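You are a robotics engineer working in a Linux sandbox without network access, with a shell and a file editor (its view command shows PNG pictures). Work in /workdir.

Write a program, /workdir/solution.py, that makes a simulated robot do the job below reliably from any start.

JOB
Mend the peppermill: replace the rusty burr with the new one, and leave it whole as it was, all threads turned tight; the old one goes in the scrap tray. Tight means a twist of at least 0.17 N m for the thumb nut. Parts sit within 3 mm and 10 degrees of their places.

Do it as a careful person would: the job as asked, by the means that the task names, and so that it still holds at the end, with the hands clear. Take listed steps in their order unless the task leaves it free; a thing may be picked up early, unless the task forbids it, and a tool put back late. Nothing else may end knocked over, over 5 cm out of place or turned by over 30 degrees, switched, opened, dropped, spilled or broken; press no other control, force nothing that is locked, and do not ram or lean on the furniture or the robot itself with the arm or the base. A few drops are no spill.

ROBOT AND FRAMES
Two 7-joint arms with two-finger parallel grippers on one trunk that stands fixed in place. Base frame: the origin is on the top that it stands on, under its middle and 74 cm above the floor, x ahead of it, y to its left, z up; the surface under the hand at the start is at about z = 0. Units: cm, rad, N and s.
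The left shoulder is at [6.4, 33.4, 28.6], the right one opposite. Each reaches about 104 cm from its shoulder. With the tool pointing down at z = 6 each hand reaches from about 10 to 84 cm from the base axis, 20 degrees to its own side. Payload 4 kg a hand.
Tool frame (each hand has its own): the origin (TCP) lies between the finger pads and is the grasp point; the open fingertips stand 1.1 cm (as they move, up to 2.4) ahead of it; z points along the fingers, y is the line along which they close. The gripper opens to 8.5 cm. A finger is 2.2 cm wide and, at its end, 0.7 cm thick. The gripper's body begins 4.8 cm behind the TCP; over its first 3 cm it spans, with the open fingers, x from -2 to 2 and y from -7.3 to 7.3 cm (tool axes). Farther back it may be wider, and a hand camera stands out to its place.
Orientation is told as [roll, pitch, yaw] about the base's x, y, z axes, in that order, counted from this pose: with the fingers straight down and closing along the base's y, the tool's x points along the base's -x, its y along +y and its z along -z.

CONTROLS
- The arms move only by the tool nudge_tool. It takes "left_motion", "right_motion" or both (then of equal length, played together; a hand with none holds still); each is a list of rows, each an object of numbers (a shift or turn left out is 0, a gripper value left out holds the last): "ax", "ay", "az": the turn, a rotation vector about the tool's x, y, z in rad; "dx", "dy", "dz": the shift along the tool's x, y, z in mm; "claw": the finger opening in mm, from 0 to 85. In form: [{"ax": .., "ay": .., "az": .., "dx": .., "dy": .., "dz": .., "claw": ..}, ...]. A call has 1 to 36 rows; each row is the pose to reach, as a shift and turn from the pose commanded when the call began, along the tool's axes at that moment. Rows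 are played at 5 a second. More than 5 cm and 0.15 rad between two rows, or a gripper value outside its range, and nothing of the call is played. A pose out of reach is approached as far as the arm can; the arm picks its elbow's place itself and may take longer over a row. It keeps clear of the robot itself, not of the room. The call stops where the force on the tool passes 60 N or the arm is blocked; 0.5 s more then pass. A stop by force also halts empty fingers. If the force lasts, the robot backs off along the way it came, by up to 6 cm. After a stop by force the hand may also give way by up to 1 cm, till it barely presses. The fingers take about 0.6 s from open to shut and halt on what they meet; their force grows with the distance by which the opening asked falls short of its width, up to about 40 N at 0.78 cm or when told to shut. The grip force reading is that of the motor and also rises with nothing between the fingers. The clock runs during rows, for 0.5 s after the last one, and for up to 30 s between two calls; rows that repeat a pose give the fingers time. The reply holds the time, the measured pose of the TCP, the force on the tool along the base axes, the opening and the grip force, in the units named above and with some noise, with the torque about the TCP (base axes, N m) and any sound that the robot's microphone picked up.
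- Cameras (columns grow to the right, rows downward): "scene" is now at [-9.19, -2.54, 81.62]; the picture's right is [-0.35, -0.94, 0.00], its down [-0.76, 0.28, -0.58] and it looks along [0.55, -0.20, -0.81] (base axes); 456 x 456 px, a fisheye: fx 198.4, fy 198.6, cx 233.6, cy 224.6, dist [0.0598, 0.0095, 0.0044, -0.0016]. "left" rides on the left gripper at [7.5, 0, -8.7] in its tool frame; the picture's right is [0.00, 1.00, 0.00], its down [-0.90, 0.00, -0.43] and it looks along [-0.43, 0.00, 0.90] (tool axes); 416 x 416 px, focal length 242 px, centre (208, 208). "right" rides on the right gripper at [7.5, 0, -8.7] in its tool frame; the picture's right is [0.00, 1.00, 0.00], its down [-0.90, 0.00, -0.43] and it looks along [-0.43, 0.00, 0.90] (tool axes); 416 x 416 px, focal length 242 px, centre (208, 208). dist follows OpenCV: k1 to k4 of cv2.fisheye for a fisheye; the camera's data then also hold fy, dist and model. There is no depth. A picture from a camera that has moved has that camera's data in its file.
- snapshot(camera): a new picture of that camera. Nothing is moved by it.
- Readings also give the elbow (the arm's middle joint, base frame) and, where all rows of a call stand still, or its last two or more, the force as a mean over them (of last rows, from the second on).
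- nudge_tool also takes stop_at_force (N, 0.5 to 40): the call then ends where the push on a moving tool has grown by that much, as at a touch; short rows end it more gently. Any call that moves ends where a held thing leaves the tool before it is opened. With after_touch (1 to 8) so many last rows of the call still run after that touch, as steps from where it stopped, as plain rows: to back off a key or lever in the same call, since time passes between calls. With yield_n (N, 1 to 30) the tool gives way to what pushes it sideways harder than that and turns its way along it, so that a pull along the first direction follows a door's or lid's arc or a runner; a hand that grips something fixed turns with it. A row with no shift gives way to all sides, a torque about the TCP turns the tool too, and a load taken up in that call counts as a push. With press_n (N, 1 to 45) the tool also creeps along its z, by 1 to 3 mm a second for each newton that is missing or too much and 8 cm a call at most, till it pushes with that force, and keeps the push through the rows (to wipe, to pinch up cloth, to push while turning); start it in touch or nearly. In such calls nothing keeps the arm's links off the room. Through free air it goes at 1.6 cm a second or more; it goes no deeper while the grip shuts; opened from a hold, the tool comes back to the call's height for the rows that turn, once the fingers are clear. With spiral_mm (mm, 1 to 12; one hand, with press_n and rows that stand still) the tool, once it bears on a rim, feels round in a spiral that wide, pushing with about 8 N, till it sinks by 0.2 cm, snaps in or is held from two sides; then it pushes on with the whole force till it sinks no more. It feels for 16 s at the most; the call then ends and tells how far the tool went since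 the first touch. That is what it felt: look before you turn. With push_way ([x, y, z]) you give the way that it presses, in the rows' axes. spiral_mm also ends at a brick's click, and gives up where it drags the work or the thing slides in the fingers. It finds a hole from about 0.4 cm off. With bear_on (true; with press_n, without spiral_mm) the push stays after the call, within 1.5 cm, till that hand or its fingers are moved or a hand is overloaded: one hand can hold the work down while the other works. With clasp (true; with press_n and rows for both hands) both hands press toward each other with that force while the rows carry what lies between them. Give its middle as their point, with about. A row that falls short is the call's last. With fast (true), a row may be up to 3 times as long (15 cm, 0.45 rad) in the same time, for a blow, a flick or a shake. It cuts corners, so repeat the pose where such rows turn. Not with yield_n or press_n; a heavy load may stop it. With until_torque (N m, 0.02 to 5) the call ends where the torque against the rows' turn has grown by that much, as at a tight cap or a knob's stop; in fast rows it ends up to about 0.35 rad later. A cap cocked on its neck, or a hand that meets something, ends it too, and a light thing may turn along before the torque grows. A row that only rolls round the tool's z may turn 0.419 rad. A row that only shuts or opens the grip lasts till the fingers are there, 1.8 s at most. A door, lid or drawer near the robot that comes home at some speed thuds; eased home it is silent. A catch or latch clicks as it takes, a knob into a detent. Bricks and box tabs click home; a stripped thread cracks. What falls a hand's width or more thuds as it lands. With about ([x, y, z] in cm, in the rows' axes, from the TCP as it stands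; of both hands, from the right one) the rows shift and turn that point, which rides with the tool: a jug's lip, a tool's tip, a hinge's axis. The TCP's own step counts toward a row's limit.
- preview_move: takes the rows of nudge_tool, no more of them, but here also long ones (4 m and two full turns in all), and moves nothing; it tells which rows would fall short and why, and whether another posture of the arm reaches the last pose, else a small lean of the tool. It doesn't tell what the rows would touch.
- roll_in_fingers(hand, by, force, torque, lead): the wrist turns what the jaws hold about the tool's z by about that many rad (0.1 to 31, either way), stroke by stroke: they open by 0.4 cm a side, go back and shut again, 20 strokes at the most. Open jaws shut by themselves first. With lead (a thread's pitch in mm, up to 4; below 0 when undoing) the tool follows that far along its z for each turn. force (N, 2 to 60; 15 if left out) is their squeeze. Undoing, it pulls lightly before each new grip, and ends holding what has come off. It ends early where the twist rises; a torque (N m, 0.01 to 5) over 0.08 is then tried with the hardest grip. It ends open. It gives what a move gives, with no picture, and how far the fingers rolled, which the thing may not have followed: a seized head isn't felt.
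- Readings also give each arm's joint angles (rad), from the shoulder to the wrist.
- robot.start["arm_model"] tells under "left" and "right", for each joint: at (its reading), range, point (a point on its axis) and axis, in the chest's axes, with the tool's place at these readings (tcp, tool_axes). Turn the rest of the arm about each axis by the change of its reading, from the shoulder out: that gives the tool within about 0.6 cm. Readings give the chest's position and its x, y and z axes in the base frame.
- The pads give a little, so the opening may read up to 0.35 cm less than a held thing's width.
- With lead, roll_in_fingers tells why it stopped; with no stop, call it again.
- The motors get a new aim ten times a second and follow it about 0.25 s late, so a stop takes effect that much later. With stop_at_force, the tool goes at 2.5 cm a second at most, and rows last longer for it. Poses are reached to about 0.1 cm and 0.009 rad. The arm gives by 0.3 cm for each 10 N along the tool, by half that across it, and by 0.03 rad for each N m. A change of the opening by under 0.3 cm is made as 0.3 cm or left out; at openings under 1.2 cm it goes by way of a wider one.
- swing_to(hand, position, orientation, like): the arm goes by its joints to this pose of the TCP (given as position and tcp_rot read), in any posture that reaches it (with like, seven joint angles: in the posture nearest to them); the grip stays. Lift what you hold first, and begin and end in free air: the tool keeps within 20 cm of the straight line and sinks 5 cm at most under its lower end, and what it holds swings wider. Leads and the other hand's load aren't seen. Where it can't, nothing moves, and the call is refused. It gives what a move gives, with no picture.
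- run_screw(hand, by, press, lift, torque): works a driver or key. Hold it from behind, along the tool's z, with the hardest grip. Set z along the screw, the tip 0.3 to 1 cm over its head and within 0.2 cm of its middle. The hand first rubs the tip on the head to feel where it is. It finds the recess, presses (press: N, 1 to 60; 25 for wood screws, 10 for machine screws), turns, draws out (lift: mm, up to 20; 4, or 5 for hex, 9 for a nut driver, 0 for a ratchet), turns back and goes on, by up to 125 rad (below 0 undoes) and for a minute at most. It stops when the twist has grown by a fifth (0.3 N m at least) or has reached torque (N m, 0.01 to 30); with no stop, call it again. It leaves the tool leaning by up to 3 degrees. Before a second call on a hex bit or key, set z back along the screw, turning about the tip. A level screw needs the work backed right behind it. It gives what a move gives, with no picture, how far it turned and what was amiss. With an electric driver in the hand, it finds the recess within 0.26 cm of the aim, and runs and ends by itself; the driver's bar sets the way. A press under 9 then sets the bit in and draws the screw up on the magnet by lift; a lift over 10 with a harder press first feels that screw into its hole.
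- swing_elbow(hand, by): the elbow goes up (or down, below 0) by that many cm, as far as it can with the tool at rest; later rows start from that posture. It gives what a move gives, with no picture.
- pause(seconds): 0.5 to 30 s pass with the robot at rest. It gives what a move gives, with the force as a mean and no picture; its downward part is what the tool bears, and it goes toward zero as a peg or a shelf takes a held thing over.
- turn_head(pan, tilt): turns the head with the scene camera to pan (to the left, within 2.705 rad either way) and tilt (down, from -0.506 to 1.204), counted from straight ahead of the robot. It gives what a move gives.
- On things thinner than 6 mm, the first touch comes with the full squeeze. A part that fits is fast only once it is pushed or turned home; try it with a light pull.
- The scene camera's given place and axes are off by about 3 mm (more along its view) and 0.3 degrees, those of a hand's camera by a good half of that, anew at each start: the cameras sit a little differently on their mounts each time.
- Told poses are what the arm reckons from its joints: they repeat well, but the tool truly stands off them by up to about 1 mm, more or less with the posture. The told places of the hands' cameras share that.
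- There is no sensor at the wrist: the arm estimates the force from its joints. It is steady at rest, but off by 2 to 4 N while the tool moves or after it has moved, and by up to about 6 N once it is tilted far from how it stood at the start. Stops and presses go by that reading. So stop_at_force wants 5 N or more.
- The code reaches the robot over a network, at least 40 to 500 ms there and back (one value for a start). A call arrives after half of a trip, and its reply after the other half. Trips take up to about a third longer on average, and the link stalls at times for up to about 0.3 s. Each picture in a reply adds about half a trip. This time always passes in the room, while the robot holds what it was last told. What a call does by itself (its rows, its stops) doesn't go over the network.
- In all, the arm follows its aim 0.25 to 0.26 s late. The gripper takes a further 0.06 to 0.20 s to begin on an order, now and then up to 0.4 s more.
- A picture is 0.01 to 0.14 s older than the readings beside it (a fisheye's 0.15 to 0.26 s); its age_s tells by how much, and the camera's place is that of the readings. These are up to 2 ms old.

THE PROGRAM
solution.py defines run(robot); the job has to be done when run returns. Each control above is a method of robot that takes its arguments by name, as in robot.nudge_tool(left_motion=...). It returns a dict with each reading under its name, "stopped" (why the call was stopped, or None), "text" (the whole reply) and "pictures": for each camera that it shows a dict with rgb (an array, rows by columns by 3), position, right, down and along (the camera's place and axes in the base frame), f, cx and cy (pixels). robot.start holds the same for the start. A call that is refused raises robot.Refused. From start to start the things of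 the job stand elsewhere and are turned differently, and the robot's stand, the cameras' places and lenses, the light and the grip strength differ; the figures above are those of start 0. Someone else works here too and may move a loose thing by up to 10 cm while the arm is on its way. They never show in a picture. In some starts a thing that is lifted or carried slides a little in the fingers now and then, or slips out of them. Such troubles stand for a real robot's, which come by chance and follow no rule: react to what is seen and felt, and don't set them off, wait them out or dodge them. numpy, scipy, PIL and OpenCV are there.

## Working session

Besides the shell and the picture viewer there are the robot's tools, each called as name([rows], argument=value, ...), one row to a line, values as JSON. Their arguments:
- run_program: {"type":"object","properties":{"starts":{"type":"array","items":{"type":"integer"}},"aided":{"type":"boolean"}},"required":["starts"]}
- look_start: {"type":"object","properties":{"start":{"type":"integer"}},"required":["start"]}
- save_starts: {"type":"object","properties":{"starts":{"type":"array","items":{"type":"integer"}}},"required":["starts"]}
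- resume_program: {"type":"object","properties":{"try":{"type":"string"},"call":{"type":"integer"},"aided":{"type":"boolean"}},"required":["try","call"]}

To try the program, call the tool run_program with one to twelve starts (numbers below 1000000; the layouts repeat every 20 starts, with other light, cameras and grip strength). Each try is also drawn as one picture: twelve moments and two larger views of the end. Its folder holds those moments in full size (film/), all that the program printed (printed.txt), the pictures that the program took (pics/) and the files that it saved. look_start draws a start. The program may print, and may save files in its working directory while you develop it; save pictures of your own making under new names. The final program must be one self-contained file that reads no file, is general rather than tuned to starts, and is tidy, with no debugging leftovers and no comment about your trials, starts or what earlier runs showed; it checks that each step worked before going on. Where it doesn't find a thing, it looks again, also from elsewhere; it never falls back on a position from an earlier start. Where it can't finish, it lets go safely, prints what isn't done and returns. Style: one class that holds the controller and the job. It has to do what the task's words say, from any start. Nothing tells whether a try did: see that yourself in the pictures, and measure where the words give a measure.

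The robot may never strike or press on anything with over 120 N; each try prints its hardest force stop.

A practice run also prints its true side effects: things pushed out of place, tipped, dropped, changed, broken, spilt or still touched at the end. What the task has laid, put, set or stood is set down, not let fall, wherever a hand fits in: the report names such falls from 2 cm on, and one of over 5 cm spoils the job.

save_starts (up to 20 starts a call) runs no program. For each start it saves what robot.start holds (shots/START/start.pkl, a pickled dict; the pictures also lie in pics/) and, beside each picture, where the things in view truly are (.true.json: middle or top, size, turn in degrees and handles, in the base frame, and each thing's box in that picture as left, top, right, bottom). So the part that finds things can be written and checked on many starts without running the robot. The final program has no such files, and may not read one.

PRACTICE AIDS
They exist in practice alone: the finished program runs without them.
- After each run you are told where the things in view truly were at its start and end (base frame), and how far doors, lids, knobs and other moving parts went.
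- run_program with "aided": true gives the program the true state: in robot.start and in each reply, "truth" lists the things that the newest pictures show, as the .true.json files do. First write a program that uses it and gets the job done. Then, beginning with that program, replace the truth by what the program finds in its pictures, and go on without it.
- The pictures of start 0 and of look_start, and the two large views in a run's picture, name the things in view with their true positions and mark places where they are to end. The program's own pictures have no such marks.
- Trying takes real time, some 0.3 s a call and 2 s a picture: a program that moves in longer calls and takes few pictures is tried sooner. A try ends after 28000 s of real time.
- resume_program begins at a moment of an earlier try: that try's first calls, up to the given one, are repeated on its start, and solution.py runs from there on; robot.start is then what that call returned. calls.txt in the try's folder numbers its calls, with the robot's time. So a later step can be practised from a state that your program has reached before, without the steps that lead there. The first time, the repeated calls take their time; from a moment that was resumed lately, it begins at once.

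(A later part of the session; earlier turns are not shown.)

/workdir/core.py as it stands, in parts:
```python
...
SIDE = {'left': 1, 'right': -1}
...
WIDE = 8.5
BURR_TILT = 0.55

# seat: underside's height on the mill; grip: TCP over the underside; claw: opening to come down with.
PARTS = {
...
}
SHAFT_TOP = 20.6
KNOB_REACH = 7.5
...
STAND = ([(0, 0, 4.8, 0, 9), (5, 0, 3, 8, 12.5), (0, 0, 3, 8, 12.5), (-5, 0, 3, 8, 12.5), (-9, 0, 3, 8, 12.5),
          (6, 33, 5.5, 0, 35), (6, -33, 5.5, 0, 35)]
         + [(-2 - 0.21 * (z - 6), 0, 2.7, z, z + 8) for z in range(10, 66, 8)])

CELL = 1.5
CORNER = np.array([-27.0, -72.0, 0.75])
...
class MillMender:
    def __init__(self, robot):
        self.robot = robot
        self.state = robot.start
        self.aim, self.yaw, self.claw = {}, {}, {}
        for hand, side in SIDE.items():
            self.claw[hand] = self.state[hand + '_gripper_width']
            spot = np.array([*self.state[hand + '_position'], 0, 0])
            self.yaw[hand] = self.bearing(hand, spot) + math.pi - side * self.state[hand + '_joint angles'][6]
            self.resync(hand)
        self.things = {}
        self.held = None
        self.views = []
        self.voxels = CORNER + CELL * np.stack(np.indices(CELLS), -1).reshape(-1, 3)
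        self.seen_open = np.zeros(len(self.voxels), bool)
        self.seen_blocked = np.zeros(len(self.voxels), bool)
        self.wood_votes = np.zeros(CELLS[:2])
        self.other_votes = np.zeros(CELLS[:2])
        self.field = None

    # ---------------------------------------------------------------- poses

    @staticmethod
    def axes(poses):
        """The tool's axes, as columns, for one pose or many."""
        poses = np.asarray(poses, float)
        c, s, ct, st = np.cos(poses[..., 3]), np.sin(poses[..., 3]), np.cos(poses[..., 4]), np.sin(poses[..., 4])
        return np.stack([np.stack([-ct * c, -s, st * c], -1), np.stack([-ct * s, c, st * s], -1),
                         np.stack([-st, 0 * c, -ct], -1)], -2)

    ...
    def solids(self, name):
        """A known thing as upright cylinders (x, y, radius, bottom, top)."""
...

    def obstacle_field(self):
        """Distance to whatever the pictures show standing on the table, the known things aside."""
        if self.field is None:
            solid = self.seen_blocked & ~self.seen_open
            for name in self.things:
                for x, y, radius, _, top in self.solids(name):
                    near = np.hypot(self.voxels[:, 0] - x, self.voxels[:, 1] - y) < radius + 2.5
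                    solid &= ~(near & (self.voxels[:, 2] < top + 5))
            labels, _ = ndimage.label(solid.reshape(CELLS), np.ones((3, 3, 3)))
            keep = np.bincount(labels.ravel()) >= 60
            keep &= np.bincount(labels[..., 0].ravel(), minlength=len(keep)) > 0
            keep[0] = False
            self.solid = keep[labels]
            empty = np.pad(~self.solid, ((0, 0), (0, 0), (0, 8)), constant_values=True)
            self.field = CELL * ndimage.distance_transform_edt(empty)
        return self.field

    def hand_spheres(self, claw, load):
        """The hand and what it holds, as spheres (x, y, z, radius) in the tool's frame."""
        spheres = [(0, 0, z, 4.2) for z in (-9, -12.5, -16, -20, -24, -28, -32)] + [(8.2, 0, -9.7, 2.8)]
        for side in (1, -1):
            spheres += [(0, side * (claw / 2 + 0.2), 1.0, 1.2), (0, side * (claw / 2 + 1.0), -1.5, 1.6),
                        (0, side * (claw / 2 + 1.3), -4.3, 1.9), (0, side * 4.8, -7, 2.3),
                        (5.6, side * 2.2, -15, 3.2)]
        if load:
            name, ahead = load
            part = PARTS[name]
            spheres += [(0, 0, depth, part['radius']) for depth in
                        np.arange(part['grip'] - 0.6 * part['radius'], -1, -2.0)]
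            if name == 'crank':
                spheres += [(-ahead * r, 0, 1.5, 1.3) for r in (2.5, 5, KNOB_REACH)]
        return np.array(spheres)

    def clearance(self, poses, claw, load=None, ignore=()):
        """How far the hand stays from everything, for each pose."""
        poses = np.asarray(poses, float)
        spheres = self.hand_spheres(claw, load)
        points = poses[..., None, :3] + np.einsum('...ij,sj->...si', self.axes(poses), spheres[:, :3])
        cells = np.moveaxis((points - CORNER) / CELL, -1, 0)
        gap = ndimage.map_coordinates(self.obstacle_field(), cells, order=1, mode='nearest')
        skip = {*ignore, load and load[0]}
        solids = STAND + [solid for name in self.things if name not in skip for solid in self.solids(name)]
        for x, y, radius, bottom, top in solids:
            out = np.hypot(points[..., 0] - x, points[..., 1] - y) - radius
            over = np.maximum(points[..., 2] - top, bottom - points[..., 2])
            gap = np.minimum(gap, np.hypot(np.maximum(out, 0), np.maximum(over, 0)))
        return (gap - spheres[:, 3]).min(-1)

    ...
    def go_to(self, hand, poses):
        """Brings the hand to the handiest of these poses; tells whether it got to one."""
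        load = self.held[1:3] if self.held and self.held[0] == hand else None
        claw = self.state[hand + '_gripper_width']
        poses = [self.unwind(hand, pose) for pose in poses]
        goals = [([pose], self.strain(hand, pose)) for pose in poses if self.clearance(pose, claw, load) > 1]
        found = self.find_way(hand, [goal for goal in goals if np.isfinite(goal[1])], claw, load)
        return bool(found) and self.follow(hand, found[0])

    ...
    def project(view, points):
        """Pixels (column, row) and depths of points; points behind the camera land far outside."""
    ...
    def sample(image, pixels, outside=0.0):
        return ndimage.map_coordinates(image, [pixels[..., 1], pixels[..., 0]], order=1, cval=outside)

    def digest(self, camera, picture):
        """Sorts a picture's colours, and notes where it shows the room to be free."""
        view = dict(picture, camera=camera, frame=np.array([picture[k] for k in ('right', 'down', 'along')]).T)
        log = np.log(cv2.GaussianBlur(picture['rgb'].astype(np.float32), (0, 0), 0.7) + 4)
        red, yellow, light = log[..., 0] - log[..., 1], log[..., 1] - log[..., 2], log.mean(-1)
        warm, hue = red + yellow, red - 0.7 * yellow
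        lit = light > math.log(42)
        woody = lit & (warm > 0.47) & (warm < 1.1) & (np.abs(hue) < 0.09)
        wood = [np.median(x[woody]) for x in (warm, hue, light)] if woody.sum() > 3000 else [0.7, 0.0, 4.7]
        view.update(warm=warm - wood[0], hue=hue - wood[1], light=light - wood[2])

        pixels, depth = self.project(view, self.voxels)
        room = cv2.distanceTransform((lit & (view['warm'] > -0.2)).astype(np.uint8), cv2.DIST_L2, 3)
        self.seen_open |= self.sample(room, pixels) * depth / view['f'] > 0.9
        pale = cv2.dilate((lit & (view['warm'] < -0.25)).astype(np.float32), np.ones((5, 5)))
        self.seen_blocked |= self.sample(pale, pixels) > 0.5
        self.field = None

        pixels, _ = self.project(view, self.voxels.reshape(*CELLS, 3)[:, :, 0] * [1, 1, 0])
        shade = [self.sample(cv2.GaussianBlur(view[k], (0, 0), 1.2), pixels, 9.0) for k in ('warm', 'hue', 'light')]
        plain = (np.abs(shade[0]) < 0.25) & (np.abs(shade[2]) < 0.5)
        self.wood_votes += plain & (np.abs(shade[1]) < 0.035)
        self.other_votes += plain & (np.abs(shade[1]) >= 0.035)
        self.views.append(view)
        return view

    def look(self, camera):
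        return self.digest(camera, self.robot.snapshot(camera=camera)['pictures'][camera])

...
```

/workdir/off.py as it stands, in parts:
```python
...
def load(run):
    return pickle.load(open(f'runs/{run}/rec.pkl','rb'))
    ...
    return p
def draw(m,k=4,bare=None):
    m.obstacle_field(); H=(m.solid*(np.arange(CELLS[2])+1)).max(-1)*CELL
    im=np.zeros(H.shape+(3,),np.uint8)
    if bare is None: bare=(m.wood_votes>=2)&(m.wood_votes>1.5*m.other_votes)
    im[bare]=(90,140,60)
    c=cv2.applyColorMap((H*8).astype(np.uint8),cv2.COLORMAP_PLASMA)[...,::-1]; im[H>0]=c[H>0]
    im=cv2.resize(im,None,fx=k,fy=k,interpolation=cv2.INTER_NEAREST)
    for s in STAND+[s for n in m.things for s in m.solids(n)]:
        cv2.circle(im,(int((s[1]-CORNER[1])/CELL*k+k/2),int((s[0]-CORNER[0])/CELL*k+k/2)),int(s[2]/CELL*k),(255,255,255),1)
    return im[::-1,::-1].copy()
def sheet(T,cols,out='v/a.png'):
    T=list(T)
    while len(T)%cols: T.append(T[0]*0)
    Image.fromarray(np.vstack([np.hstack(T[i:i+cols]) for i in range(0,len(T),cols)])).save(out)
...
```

View /workdir/v/a.png

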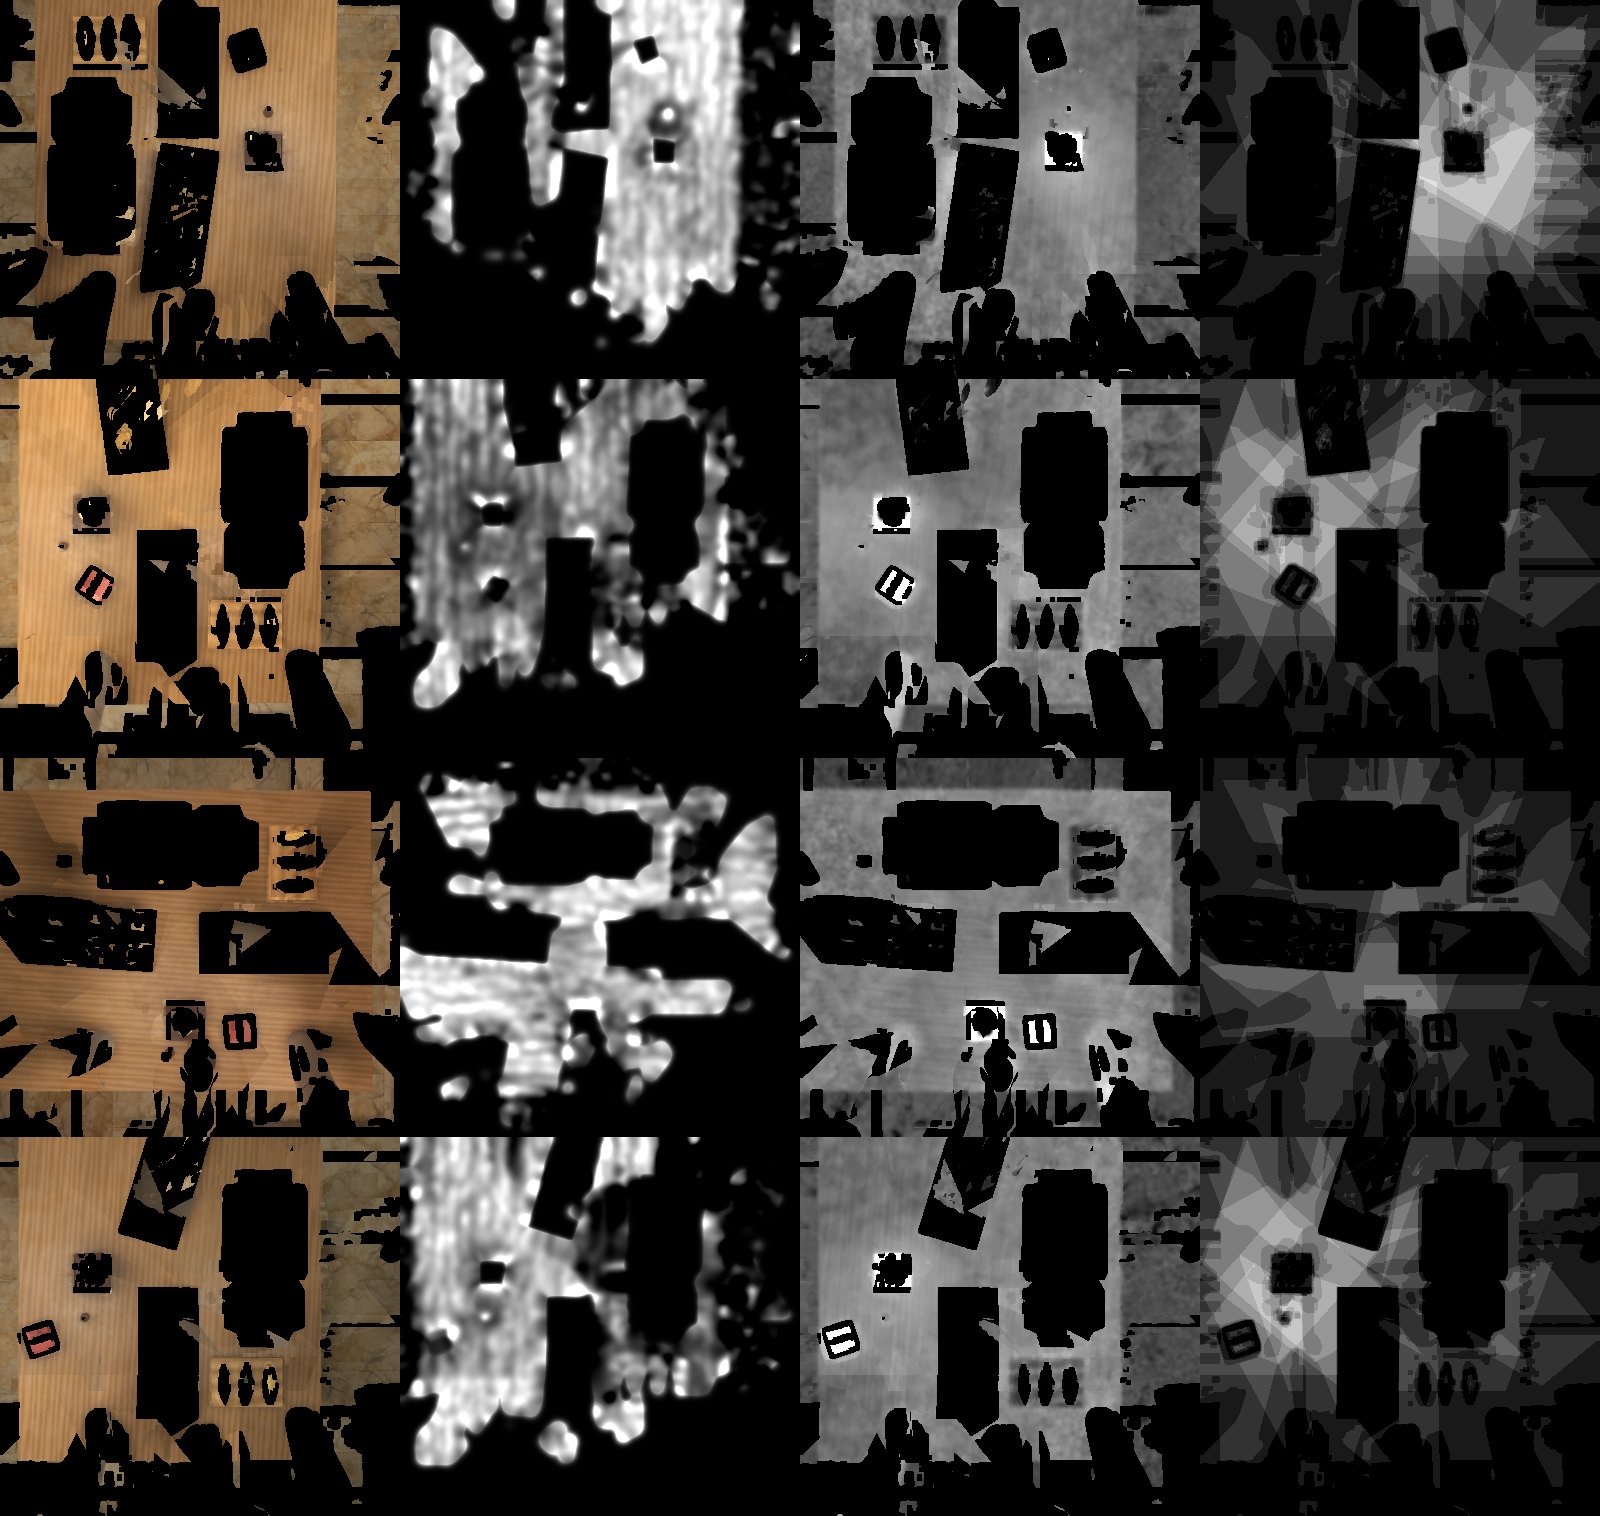

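```bash
cd /workdir; for r in 009 010 011 012; do echo == $r; grep -n -i "burr" runs/${r}_start0/printed.txt | head -12 | cut -c1-150; done; sed -n '/def run/,$p' runs/010_start0/solution.py | head -40; grep -v TRUE runs/010_start0/printed.txt | grep -v '  >' | cut -c1-150 | head -24
```

```text
== 009
6:    TRUE new burr [63.1, -22.2, 1.4] [3.4, 3.4, 2.7] 57.0 0 [0.0, 2.7]
7:    TRUE rusty burr [50.0, -20.9, 10.1] [3.4, 3.4, 2.7] 1.0 0 [8.7, 11.4]
9:    TRUE rusty burr [49.9, -20.9, 23.9] [3.4, 3.4, 2.7] 1.0 0 [22.6, 25.3]
17:    TRUE new burr [63.1, -22.5, 1.4] [3.4, 3.4, 2.7] 67.0 0 [0.0, 2.7]
18:    TRUE rusty burr [82.1, -15.3, 1.8] [3.4, 3.4, 2.7] -44.0 0 [0.4, 3.1]
19:    TRUE new burr [63.1, -22.5, 4.3] [3.4, 3.4, 2.7] 67.0 0 [3.0, 5.7]
21:    TRUE new burr [49.8, -21.2, 22.3] [3.4, 3.4, 2.7] 67.0 0 [21.0, 23.7]
25:    TRUE new burr [49.9, -21.1, 21.0] [3.4, 3.4, 2.7] 67.0 0 [19.6, 22.3]
29:    TRUE new burr [50.0, -20.9, 12.9] [3.4, 3.4, 2.7] 68.0 3 [11.5, 14.4]
32:    TRUE new burr [49.9, -21.4, 22.3] [3.4, 3.4, 2.7] 68.0 3 [20.8, 23.8]
36:    TRUE new burr [50.0, -21.3, 21.9] [3.4, 3.4, 2.7] 68.0 3 [20.5, 23.4]
40:    TRUE new burr [50.0, -20.9, 13.9] [3.4, 3.4, 2.7] 68.0 2 [12.5, 15.4]
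== 010
== 011
== 012
def run(robot):
    b=Bot(robot); h='right'
    M=np.array([50,-20.93,0.])
    def pick(xy,z,op,names):
        b.move(h,[xy[0],xy[1],28],down(0),claw=op)
        b.move(h,[xy[0],xy[1],z]); b.grip(h,0); b.brief(h,'grip')
        b.move(h,[xy[0],xy[1],30]); b.snap(h,names)
    def insert(z0,z1,d,names,last=False):
        q=M+[d[0],d[1],0]
        b.move(h,q+[0,0,z0+0.5],down(0.017)); b.brief(h,'above %s'%(d,))
        r=b.move(h,q+[0,0,z1-0.4],stop_at_force=5,step=0.25); b.brief(h,'down'); b.snap(h,names+['base'])
        if b.pos(h)[2]>z1+0.15:
            b.call('nudge_tool',right_motion=[{}]*2,press_n=6,spiral_mm=5); b.sync(h); b.brief(h,'spiral'); b.snap(h,names+['base'])
        if not last:
            p=b.pos(h); b.move(h,[p[0],p[1],z0+1],step=1)
    pick((28.1,-27),8.5,75,['barrel'])
    b.move(h,M+[0,0,30]);b.move(h,M+[0,0,22],step=1.5)
    insert(19,16.5,(0,0),['barrel'])
    insert(19,16.5,(0.2,0),['barrel'])
    insert(19,16.5,(0,0.35),['barrel'],True)
    b.grip(h,75); b.by(h,[0,0,10]); b.snap(h,['barrel'])
    pick((38,-21.9),2.25,75,['cover'])
    b.move(h,M+[0,0,28])
    insert(23,17.65,(0,0),['cover'])
    insert(23,17.65,(0.2,0),['cover'])
    insert(23,17.65,(0,0.35),['cover'],True)
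    b.grip(h,75); b.by(h,[0,0,10]); b.snap(h,['cover'])
    pick((50.25,-34.9),2.5,35,['crank'])
    b.move(h,M+[0,0,28])
    insert(23.1,21.0,(0,0),['crank'])
    insert(23.1,21.0,(0.15,0),['crank'])
    insert(23.1,21.0,(0,0.3),['crank'],True)
    b.grip(h,35); b.by(h,[0,0,7]); b.snap(h,['crank'])
    pick((40.1,-34),2.55,40,['nut'])
    b.move(h,M+[0,0,28]);b.move(h,M+[0,0,23.6])
    b.move(h,M+[0,0,22],stop_at_force=5,step=0.2); b.brief(h,'nut down'); b.snap(h,['nut','base'])
    for i in range(3):
        r=b.call('roll_in_fingers',hand=h,by=25,force=20,lead=1.0,torque=0.25); b.sync(h); b.brief(h,'roll'); b.snap(h,['nut','base','crank'])
        if r['stopped']: break
grip t 349.8 p [28.14, -27.07, 8.44] r [-0.002, -0.002, 0.007] F [0.5, 0.5, -0.8] T [0.0, 0.04, 0.13] w 5.27 g 39.9 stop 
above (0, 0) t 358.1 p [49.97, -20.9, 19.48] r [-0.004, -0.002, 0.017] F [-0.9, -0.5, -2.2] T [0.3, -0.05, 0.15] w 5.27 g 39.7 stop 
down t 361.9 p [50.05, -20.95, 16.41] r [-0.004, -0.004, 0.017] F [0.3, -1.2, -1.8] T [0.2, -0.06, 0.26] w 5.27 g 39.7 stop stopped in row 14 (right h
above (0.2, 0) t 364.9 p [50.11, -20.88, 19.44] r [-0.004, -0.002, 0.017] F [-0.7, -1.7, -0.2] T [0.4, -0.16, 0.26] w 5.27 g 39.9 stop 
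down t 368.4 p [50.15, -20.9, 16.4] r [-0.002, -0.002, 0.017] F [-0.5, 0.0, 3.0] T [-0.14, 0.19, 0.22] w 5.27 g 40.3 stop 
above (0, 0.35) t 371.3 p [49.88, -20.58, 19.49] r [0.003, 0.0, 0.019] F [-1.5, -2.7, -1.4] T [0.51, -0.29, 0.18] w 5.27 g 39.7 stop 
down t 374.5 p [50.01, -20.7, 17.08] r [-0.002, 0.0, 0.018] F [1.8, -2.8, -0.7] T [0.04, 0.1, 0.17] w 5.27 g 39.6 stop stopped in row 12 (right hand):
spiral t 378.2 p [50.12, -20.94, 16.42] r [0.002, 0.002, 0.019] F [1.0, -1.9, -1.3] T [0.23, 0.14, 0.19] w 5.27 g 40.3 stop stopped in row 2 (right ha
grip t 388.2 p [37.96, -21.87, 2.22] r [-0.001, -0.002, -0.003] F [0.2, 0.3, 0.0] T [0.14, 0.05, 0.12] w 5.6 g 39.7 stop 
above (0, 0) t 394.4 p [50.0, -20.94, 23.52] r [-0.003, -0.002, 0.014] F [1.0, -1.9, -0.4] T [0.31, 0.15, 0.06] w 5.6 g 39.0 stop 
down t 400.4 p [49.99, -20.96, 17.59] r [-0.003, 0.0, 0.014] F [-1.1, -1.8, 0.3] T [0.3, 0.05, 0.22] w 5.6 g 39.5 stop stopped in row 25 (right hand):
above (0.2, 0) t 403.9 p [50.14, -20.9, 23.49] r [0.003, -0.004, 0.023] F [-0.4, -1.1, -0.8] T [0.27, -0.06, 0.15] w 5.6 g 39.8 stop 
down t 406.5 p [50.16, -20.96, 21.56] r [0.002, 0.001, 0.021] F [1.2, 0.6, -0.9] T [-0.01, 0.35, 0.26] w 5.6 g 39.8 stop stopped in row 9 (right hand)
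spiral t 412.8 p [50.08, -21.01, 17.58] r [-0.004, -0.002, 0.021] F [-0.6, 0.1, 1.2] T [0.02, -0.1, 0.17] w 5.6 g 39.1 stop stopped in row 2 (right ha
above (0, 0.35) t 416.3 p [49.92, -20.59, 23.48] r [-0.004, -0.002, 0.021] F [-0.6, -0.7, 0.3] T [0.28, -0.18, 0.18] w 5.6 g 39.6 stop 
down t 418.8 p [50.04, -20.71, 21.73] r [-0.005, -0.002, 0.019] F [-1.6, -3.3, 2.0] T [0.23, -0.03, 0.07] w 5.6 g 39.6 stop stopped in row 9 (right ha
spiral t 426.5 p [50.06, -20.91, 17.59] r [0.007, -0.007, 0.021] F [0.5, -1.1, 1.6] T [0.2, -0.04, 0.22] w 5.6 g 40.1 stop stopped in row 2 (right han
grip t 435.8 p [50.24, -34.85, 2.49] r [0.003, 0.002, 0.003] F [0.9, -1.0, 0.0] T [0.31, 0.1, 0.16] w 1.93 g 39.8 stop 
above (0, 0) t 441.2 p [50.03, -20.91, 23.56] r [0.002, 0.003, 0.012] F [-0.1, -0.2, 0.9] T [0.08, -0.1, 0.02] w 0.0 g 32.6 stop 
down t 443.1 p [50.01, -20.89, 22.89] r [0.002, 0.002, 0.012] F [-0.5, 0.9, 1.3] T [0.13, -0.09, 0.22] w 0.0 g 32.3 stop stopped in row 5 (right hand)
spiral t 460.8 p [50.15, -20.61, 22.86] r [-0.003, 0.0, 0.014] F [-2.1, -0.8, 4.5] T [0.03, -0.1, 0.13] w 0.0 g 32.2 stop 
above (0.15, 0) t 463.3 p [50.19, -21.0, 23.26] r [0.005, -0.002, 0.021] F [-0.6, 0.8, -1.9] T [0.05, -0.03, 0.14] w 0.0 g 31.8 stop 
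down t 464.8 p [50.16, -20.97, 22.87] r [0.003, 0.0, 0.019] F [-1.7, -1.0, 0.3] T [0.32, -0.2, 0.17] w 0.0 g 32.5 stop stopped in row 4 (right hand): 
spiral t 482.6 p [50.23, -21.33, 22.89] r [0.007, -0.007, 0.019] F [1.0, 1.6, 5.9] T [0.3, -0.03, 0.13] w 0.0 g 32.2 stop 
```

```bash
cd /workdir; sed -n '/def run/,$p' runs/009_start0/solution.py | head -22; grep -v '  >' runs/009_start0/printed.txt | cut -c1-140 | head -20
```

```text
def run(robot):
    b=Bot(robot); h='right'
    M=np.array([50,-20.93,0.])
    yaw=1.57;t=0.5
    def take(c):
        p,R=burr_pose(c,yaw,t,0.3,0.0)
        b.move(h,p+[0,0,0.6],R,claw=44)
        b.move(h,p-[0,0,0.6],stop_at_force=5,step=0.1); b.brief(h,'touch'); print('   expected',p)
        b.move(h,[p[0],p[1],b.pos(h)[2]+0.2],R); b.brief(h)
        b.grip(h,0); b.brief(h,'grip'); b.snap(h,['burr'])
        return b.pos(h)-c
    p,R=burr_pose(M+[0,0,8.7],yaw,t)
    b.move(h,M+[0,-8,36])
    b.swing(h,p+[0,-8,22],R,like=best_q(b,h,p+[0,-8,22],R))
    b.move(h,p+[0,-5,3],claw=44)
    take(M+[0,0,8.7])
    b.by(h,[0,0,14],step=1); b.brief(h,'lift'); b.snap(h,['rusty'])
    T=np.array([82.2,-15.2,0.4])
    p,R=burr_pose(T,0.7,t)
    b.move(h,p+[0,0,22],R)
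    b.move(h,p+[0,0,1]);b.move(h,p-[0,0,0.8],stop_at_force=6,step=0.2); b.brief(h)
    b.grip(h,44); b.by(h,[0,0,8])
touch t 363.9 p [50.01, -21.4, 10.9] r [0.002, -0.501, 1.571] F [-0.3, -2.0, 1.5] T [0.25, -0.05, 0.17] w 4.45 g 0.0 stop stopped in row 11 
   expected [ 49.99966159 -21.35495866  11.22314814]
 t 364.9 p [50.06, -21.29, 11.11] r [0.002, -0.501, 1.571] F [-0.4, -2.9, 0.7] T [0.46, -0.14, 0.15] w 4.45 g 0.1 stop 
grip t 366.2 p [50.05, -21.31, 11.23] r [0.0, -0.501, 1.571] F [-1.1, -0.9, 3.5] T [0.13, -0.24, 0.11] w 3.4 g 39.5 stop 
    TRUE new burr [63.1, -22.2, 1.4] [3.4, 3.4, 2.7] 57.0 0 [0.0, 2.7]
    TRUE rusty burr [50.0, -20.9, 10.1] [3.4, 3.4, 2.7] 1.0 0 [8.7, 11.4]
lift t 370.4 p [49.97, -21.32, 25.1] r [0.0, -0.501, 1.571] F [-1.5, 0.1, -2.3] T [0.3, -0.26, -0.03] w 3.4 g 39.3 stop 
    TRUE rusty burr [49.9, -20.9, 23.9] [3.4, 3.4, 2.7] 1.0 0 [22.6, 25.3]
 t 379.0 p [81.8, -15.63, 2.9] r [0.0, -0.505, 0.698] F [-0.2, -1.4, 0.0] T [0.25, 0.02, 0.06] w 3.37 g 39.7 stop stopped in row 9 (right ha
touch t 388.9 p [63.05, -22.67, 2.36] r [0.003, -0.496, 1.564] F [-1.1, 0.9, 0.5] T [-0.08, -0.22, 0.13] w 4.39 g 0.1 stop stopped in row 13
   expected [ 63.09966159 -22.62495866   2.52314814]
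 t 389.8 p [63.1, -22.56, 2.55] r [0.003, -0.496, 1.572] F [0.2, 0.7, -1.0] T [-0.05, -0.1, 0.13] w 4.39 g 0.1 stop 
grip t 391.7 p [63.06, -22.53, 2.55] r [-0.002, -0.503, 1.574] F [0.8, -0.5, -1.1] T [0.18, -0.06, 0.29] w 3.17 g 39.5 stop 
    TRUE new burr [63.1, -22.5, 1.4] [3.4, 3.4, 2.7] 67.0 0 [0.0, 2.7]
    TRUE rusty burr [82.1, -15.3, 1.8] [3.4, 3.4, 2.7] -44.0 0 [0.4, 3.1]
    TRUE new burr [63.1, -22.5, 4.3] [3.4, 3.4, 2.7] 67.0 0 [3.0, 5.7]
above 0 0 t 397.9 p [49.86, -21.27, 23.59] r [-0.003, -0.503, 1.574] F [1.7, 0.5, -1.8] T [0.07, 0.05, 0.25] w 3.17 g 39.8 stop 
    TRUE new burr [49.8, -21.2, 22.3] [3.4, 3.4, 2.7] 67.0 0 [21.0, 23.7]
    TRUE pepper mill base [50.0, -20.9, 10.3] [12.0, 12.0, 20.6] 1.0 0 [0.0, 20.6]
down t 400.6 p [49.98, -21.19, 22.18] r [-0.003, -0.503, 1.576] F [0.8, 1.6, 0.0] T [0.1, -0.16, 0.19] w 3.17 g 39.4 stop stopped in row 8 (
```

```bash
cd /workdir; python - <<'E'
s=open('core.py').read()
def rep(a,b,n=1):
    global s
    assert s.count(a)>=1,a
    s=s.replace(a,b) if n==0 else s.replace(a,b,n)
def cut(a,b,new):
    global s
    i=s.index(a); j=s.index(b,i) if b else len(s); s=s[:i]+new+s[j:]
cut("# seat: underside","SHAFT_TOP","""# seat: the underside's height on the mill; grip: the TCP's height over the underside; back: how far the TCP stands
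# short of the part's axis; claw: the opening to come down with; width: the opening that holds it.
BURR = dict(seat=8.7, grip=2.65, back=0.55, tilt=0.55, claw=4.1, width=3.25, radius=1.7, height=2.7)
PARTS = {
    'nut': dict(seat=19.7, grip=2.5, back=0, tilt=0, claw=4.2, width=2.45, radius=1.3, height=2.2),
    'crank': dict(seat=18.5, grip=2.5, back=0, tilt=0, claw=3.6, width=1.9, radius=1.4, height=3.7),
    'cover': dict(seat=15.4, grip=2.25, back=0, tilt=0, claw=7.4, width=5.55, radius=2.8, height=3.0),
    'barrel': dict(seat=8.0, grip=8.4, back=0, tilt=0, claw=7.4, width=5.3, radius=2.7, height=8.0),
    'old burr': BURR,
    'new burr': BURR,
}
""")
rep("BURR_TILT = 0.55\n","")
cut("CELL = 1.5","\n\nclass","""# The map of the table top, and the height given to whatever unknown thing stands on it.
CELL = 0.4
CORNER = np.array([-26.0, -72.0])
CELLS = (330, 360)
OBSTACLE_HEIGHT = 27.5
""")
cut("        self.voxels = CORNER","\n    # ------","""        self.ground = np.dstack([CORNER + CELL * np.stack(np.indices(CELLS), -1), np.zeros(CELLS)])
        self.tally = {key: np.zeros(CELLS, np.float32) for key in ('pale', 'wood', 'grain', 'grain squared')}
        self.maps = None
        self.hand = None
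        self.nut_fast = True
""")
cut("    def obstacle_field","    def hand_spheres",'''    def table_maps(self):
        """For each cell, the distance to the nearest unknown thing, and to the edge of the bare table top.

        The top is where the wood's grain falls on itself from all sides; the floor beyond it shifts.
        """
        if self.maps is None:
            pale, wood, grain = (self.tally[key] for key in ('pale', 'wood', 'grain'))
            agreement = (cv2.GaussianBlur(grain ** 2 - self.tally['grain squared'], (0, 0), 4)
                         / np.maximum(cv2.GaussianBlur(wood * (wood - 1), (0, 0), 4), 0.3))
            bare = (agreement > 0.2) & (wood >= 2)
            solid = ~bare & (pale >= 2) & (pale > wood)
            own = STAND + [solid for name in self.things for solid in self.solids(name)]
            for x, y, radius, _, _ in own:
                solid &= np.hypot(self.ground[..., 0] - x, self.ground[..., 1] - y) > radius + 1
            disc = cv2.getStructuringElement(cv2.MORPH_ELLIPSE, (13, 13))
            solid = cv2.morphologyEx(solid.astype(np.uint8), cv2.MORPH_CLOSE, disc)
            solid = cv2.morphologyEx(solid, cv2.MORPH_OPEN, disc, iterations=1)
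            bare = cv2.morphologyEx(bare.astype(np.uint8), cv2.MORPH_CLOSE, disc) & (1 - solid)
            self.maps = [CELL * np.minimum(cv2.distanceTransform(mask, cv2.DIST_L2, 5), 99) for mask in (1 - solid, bare)]
        return self.maps

    def on_map(self, index, points):
        cells = np.moveaxis((np.asarray(points)[..., :2] - CORNER) / CELL, -1, 0)
        return ndimage.map_coordinates(self.table_maps()[index], cells, order=1, mode='nearest')

''')
cut("        if load:\n","        return np.array(spheres)","""        if load:
            part = PARTS[load['name']]
            spheres += [(0, 0, depth, part['radius']) for depth in
                        np.arange(part['grip'] - 0.6 * part['radius'], -1, -2.0)]
            if load['name'] == 'crank':
                spheres += [(-r * math.cos(load['turn']), 0, 1.3, 1.3) for r in (2.5, 5, KNOB_REACH)]
""")
cut("        cells = np.moveaxis((points - CORNER)","        solids = STAND","""        gap = np.hypot(self.on_map(0, points), np.maximum(points[..., 2] - OBSTACLE_HEIGHT, 0))
        skip = {*ignore, load and load['name']}
""")
rep("load = self.held[1:3] if self.held and self.held[0] == hand else None","load = self.held if hand == self.hand else None")
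cut("\n        pixels, depth = self.project(view, self.voxels)","    def look","""        if camera in SIDE and not self.held:
            self.chart(view, lit)
        self.views.append(view)
        return view

    def chart(self, view, lit):
        \"\"\"Lays a picture on the table's plane and adds it to the map.\"\"\"
        pixels = self.project(view, self.ground)[0]
        warm, light = (self.sample(view[key], pixels, 9.0) for key in ('warm', 'light'))
        lit = self.sample(lit.astype(np.float32), pixels) > 0.9
        wood = cv2.erode(((np.abs(warm) < 0.27) & (np.abs(light) < 0.7)).astype(np.float32), np.ones((3, 3)))

        def smooth(image, sigma):
            return cv2.GaussianBlur(image * wood, (0, 0), sigma) / np.maximum(cv2.GaussianBlur(wood, (0, 0), sigma), 1e-3)

        grain = smooth(light, 0.7) - smooth(light, 2.5)
        grain *= wood / np.sqrt(smooth(grain ** 2, 5) + 1e-5)
        for key, image in (('pale', lit & (warm < -0.27)), ('wood', wood), ('grain', grain), ('grain squared', grain ** 2)):
            self.tally[key] += image
        self.maps = None

""")
open('core.py','w').write(s)
o=open('off.py').read()
i=o.index('def draw'); j=o.index('def sheet')
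o=o[:i]+'''def draw(m):
    D,B=m.table_maps(); im=np.zeros(D.shape+(3,),np.uint8)
    im[B>0]=(70,110,50); im[B>4]=(90,160,70); im[D==0]=(250,220,40)
    for s in STAND+[s for n in m.things for s in m.solids(n)]:
        cv2.circle(im,(int((s[1]-CORNER[1])/CELL),int((s[0]-CORNER[0])/CELL)),int(s[2]/CELL),(255,255,255),1)
    return im[::-1,::-1].copy()
'''+o[j:]
open('off.py','w').write(o)
E
python off.py 015_start{0,1,5,7,9,13,17,18}
```

```text
(no output)
```

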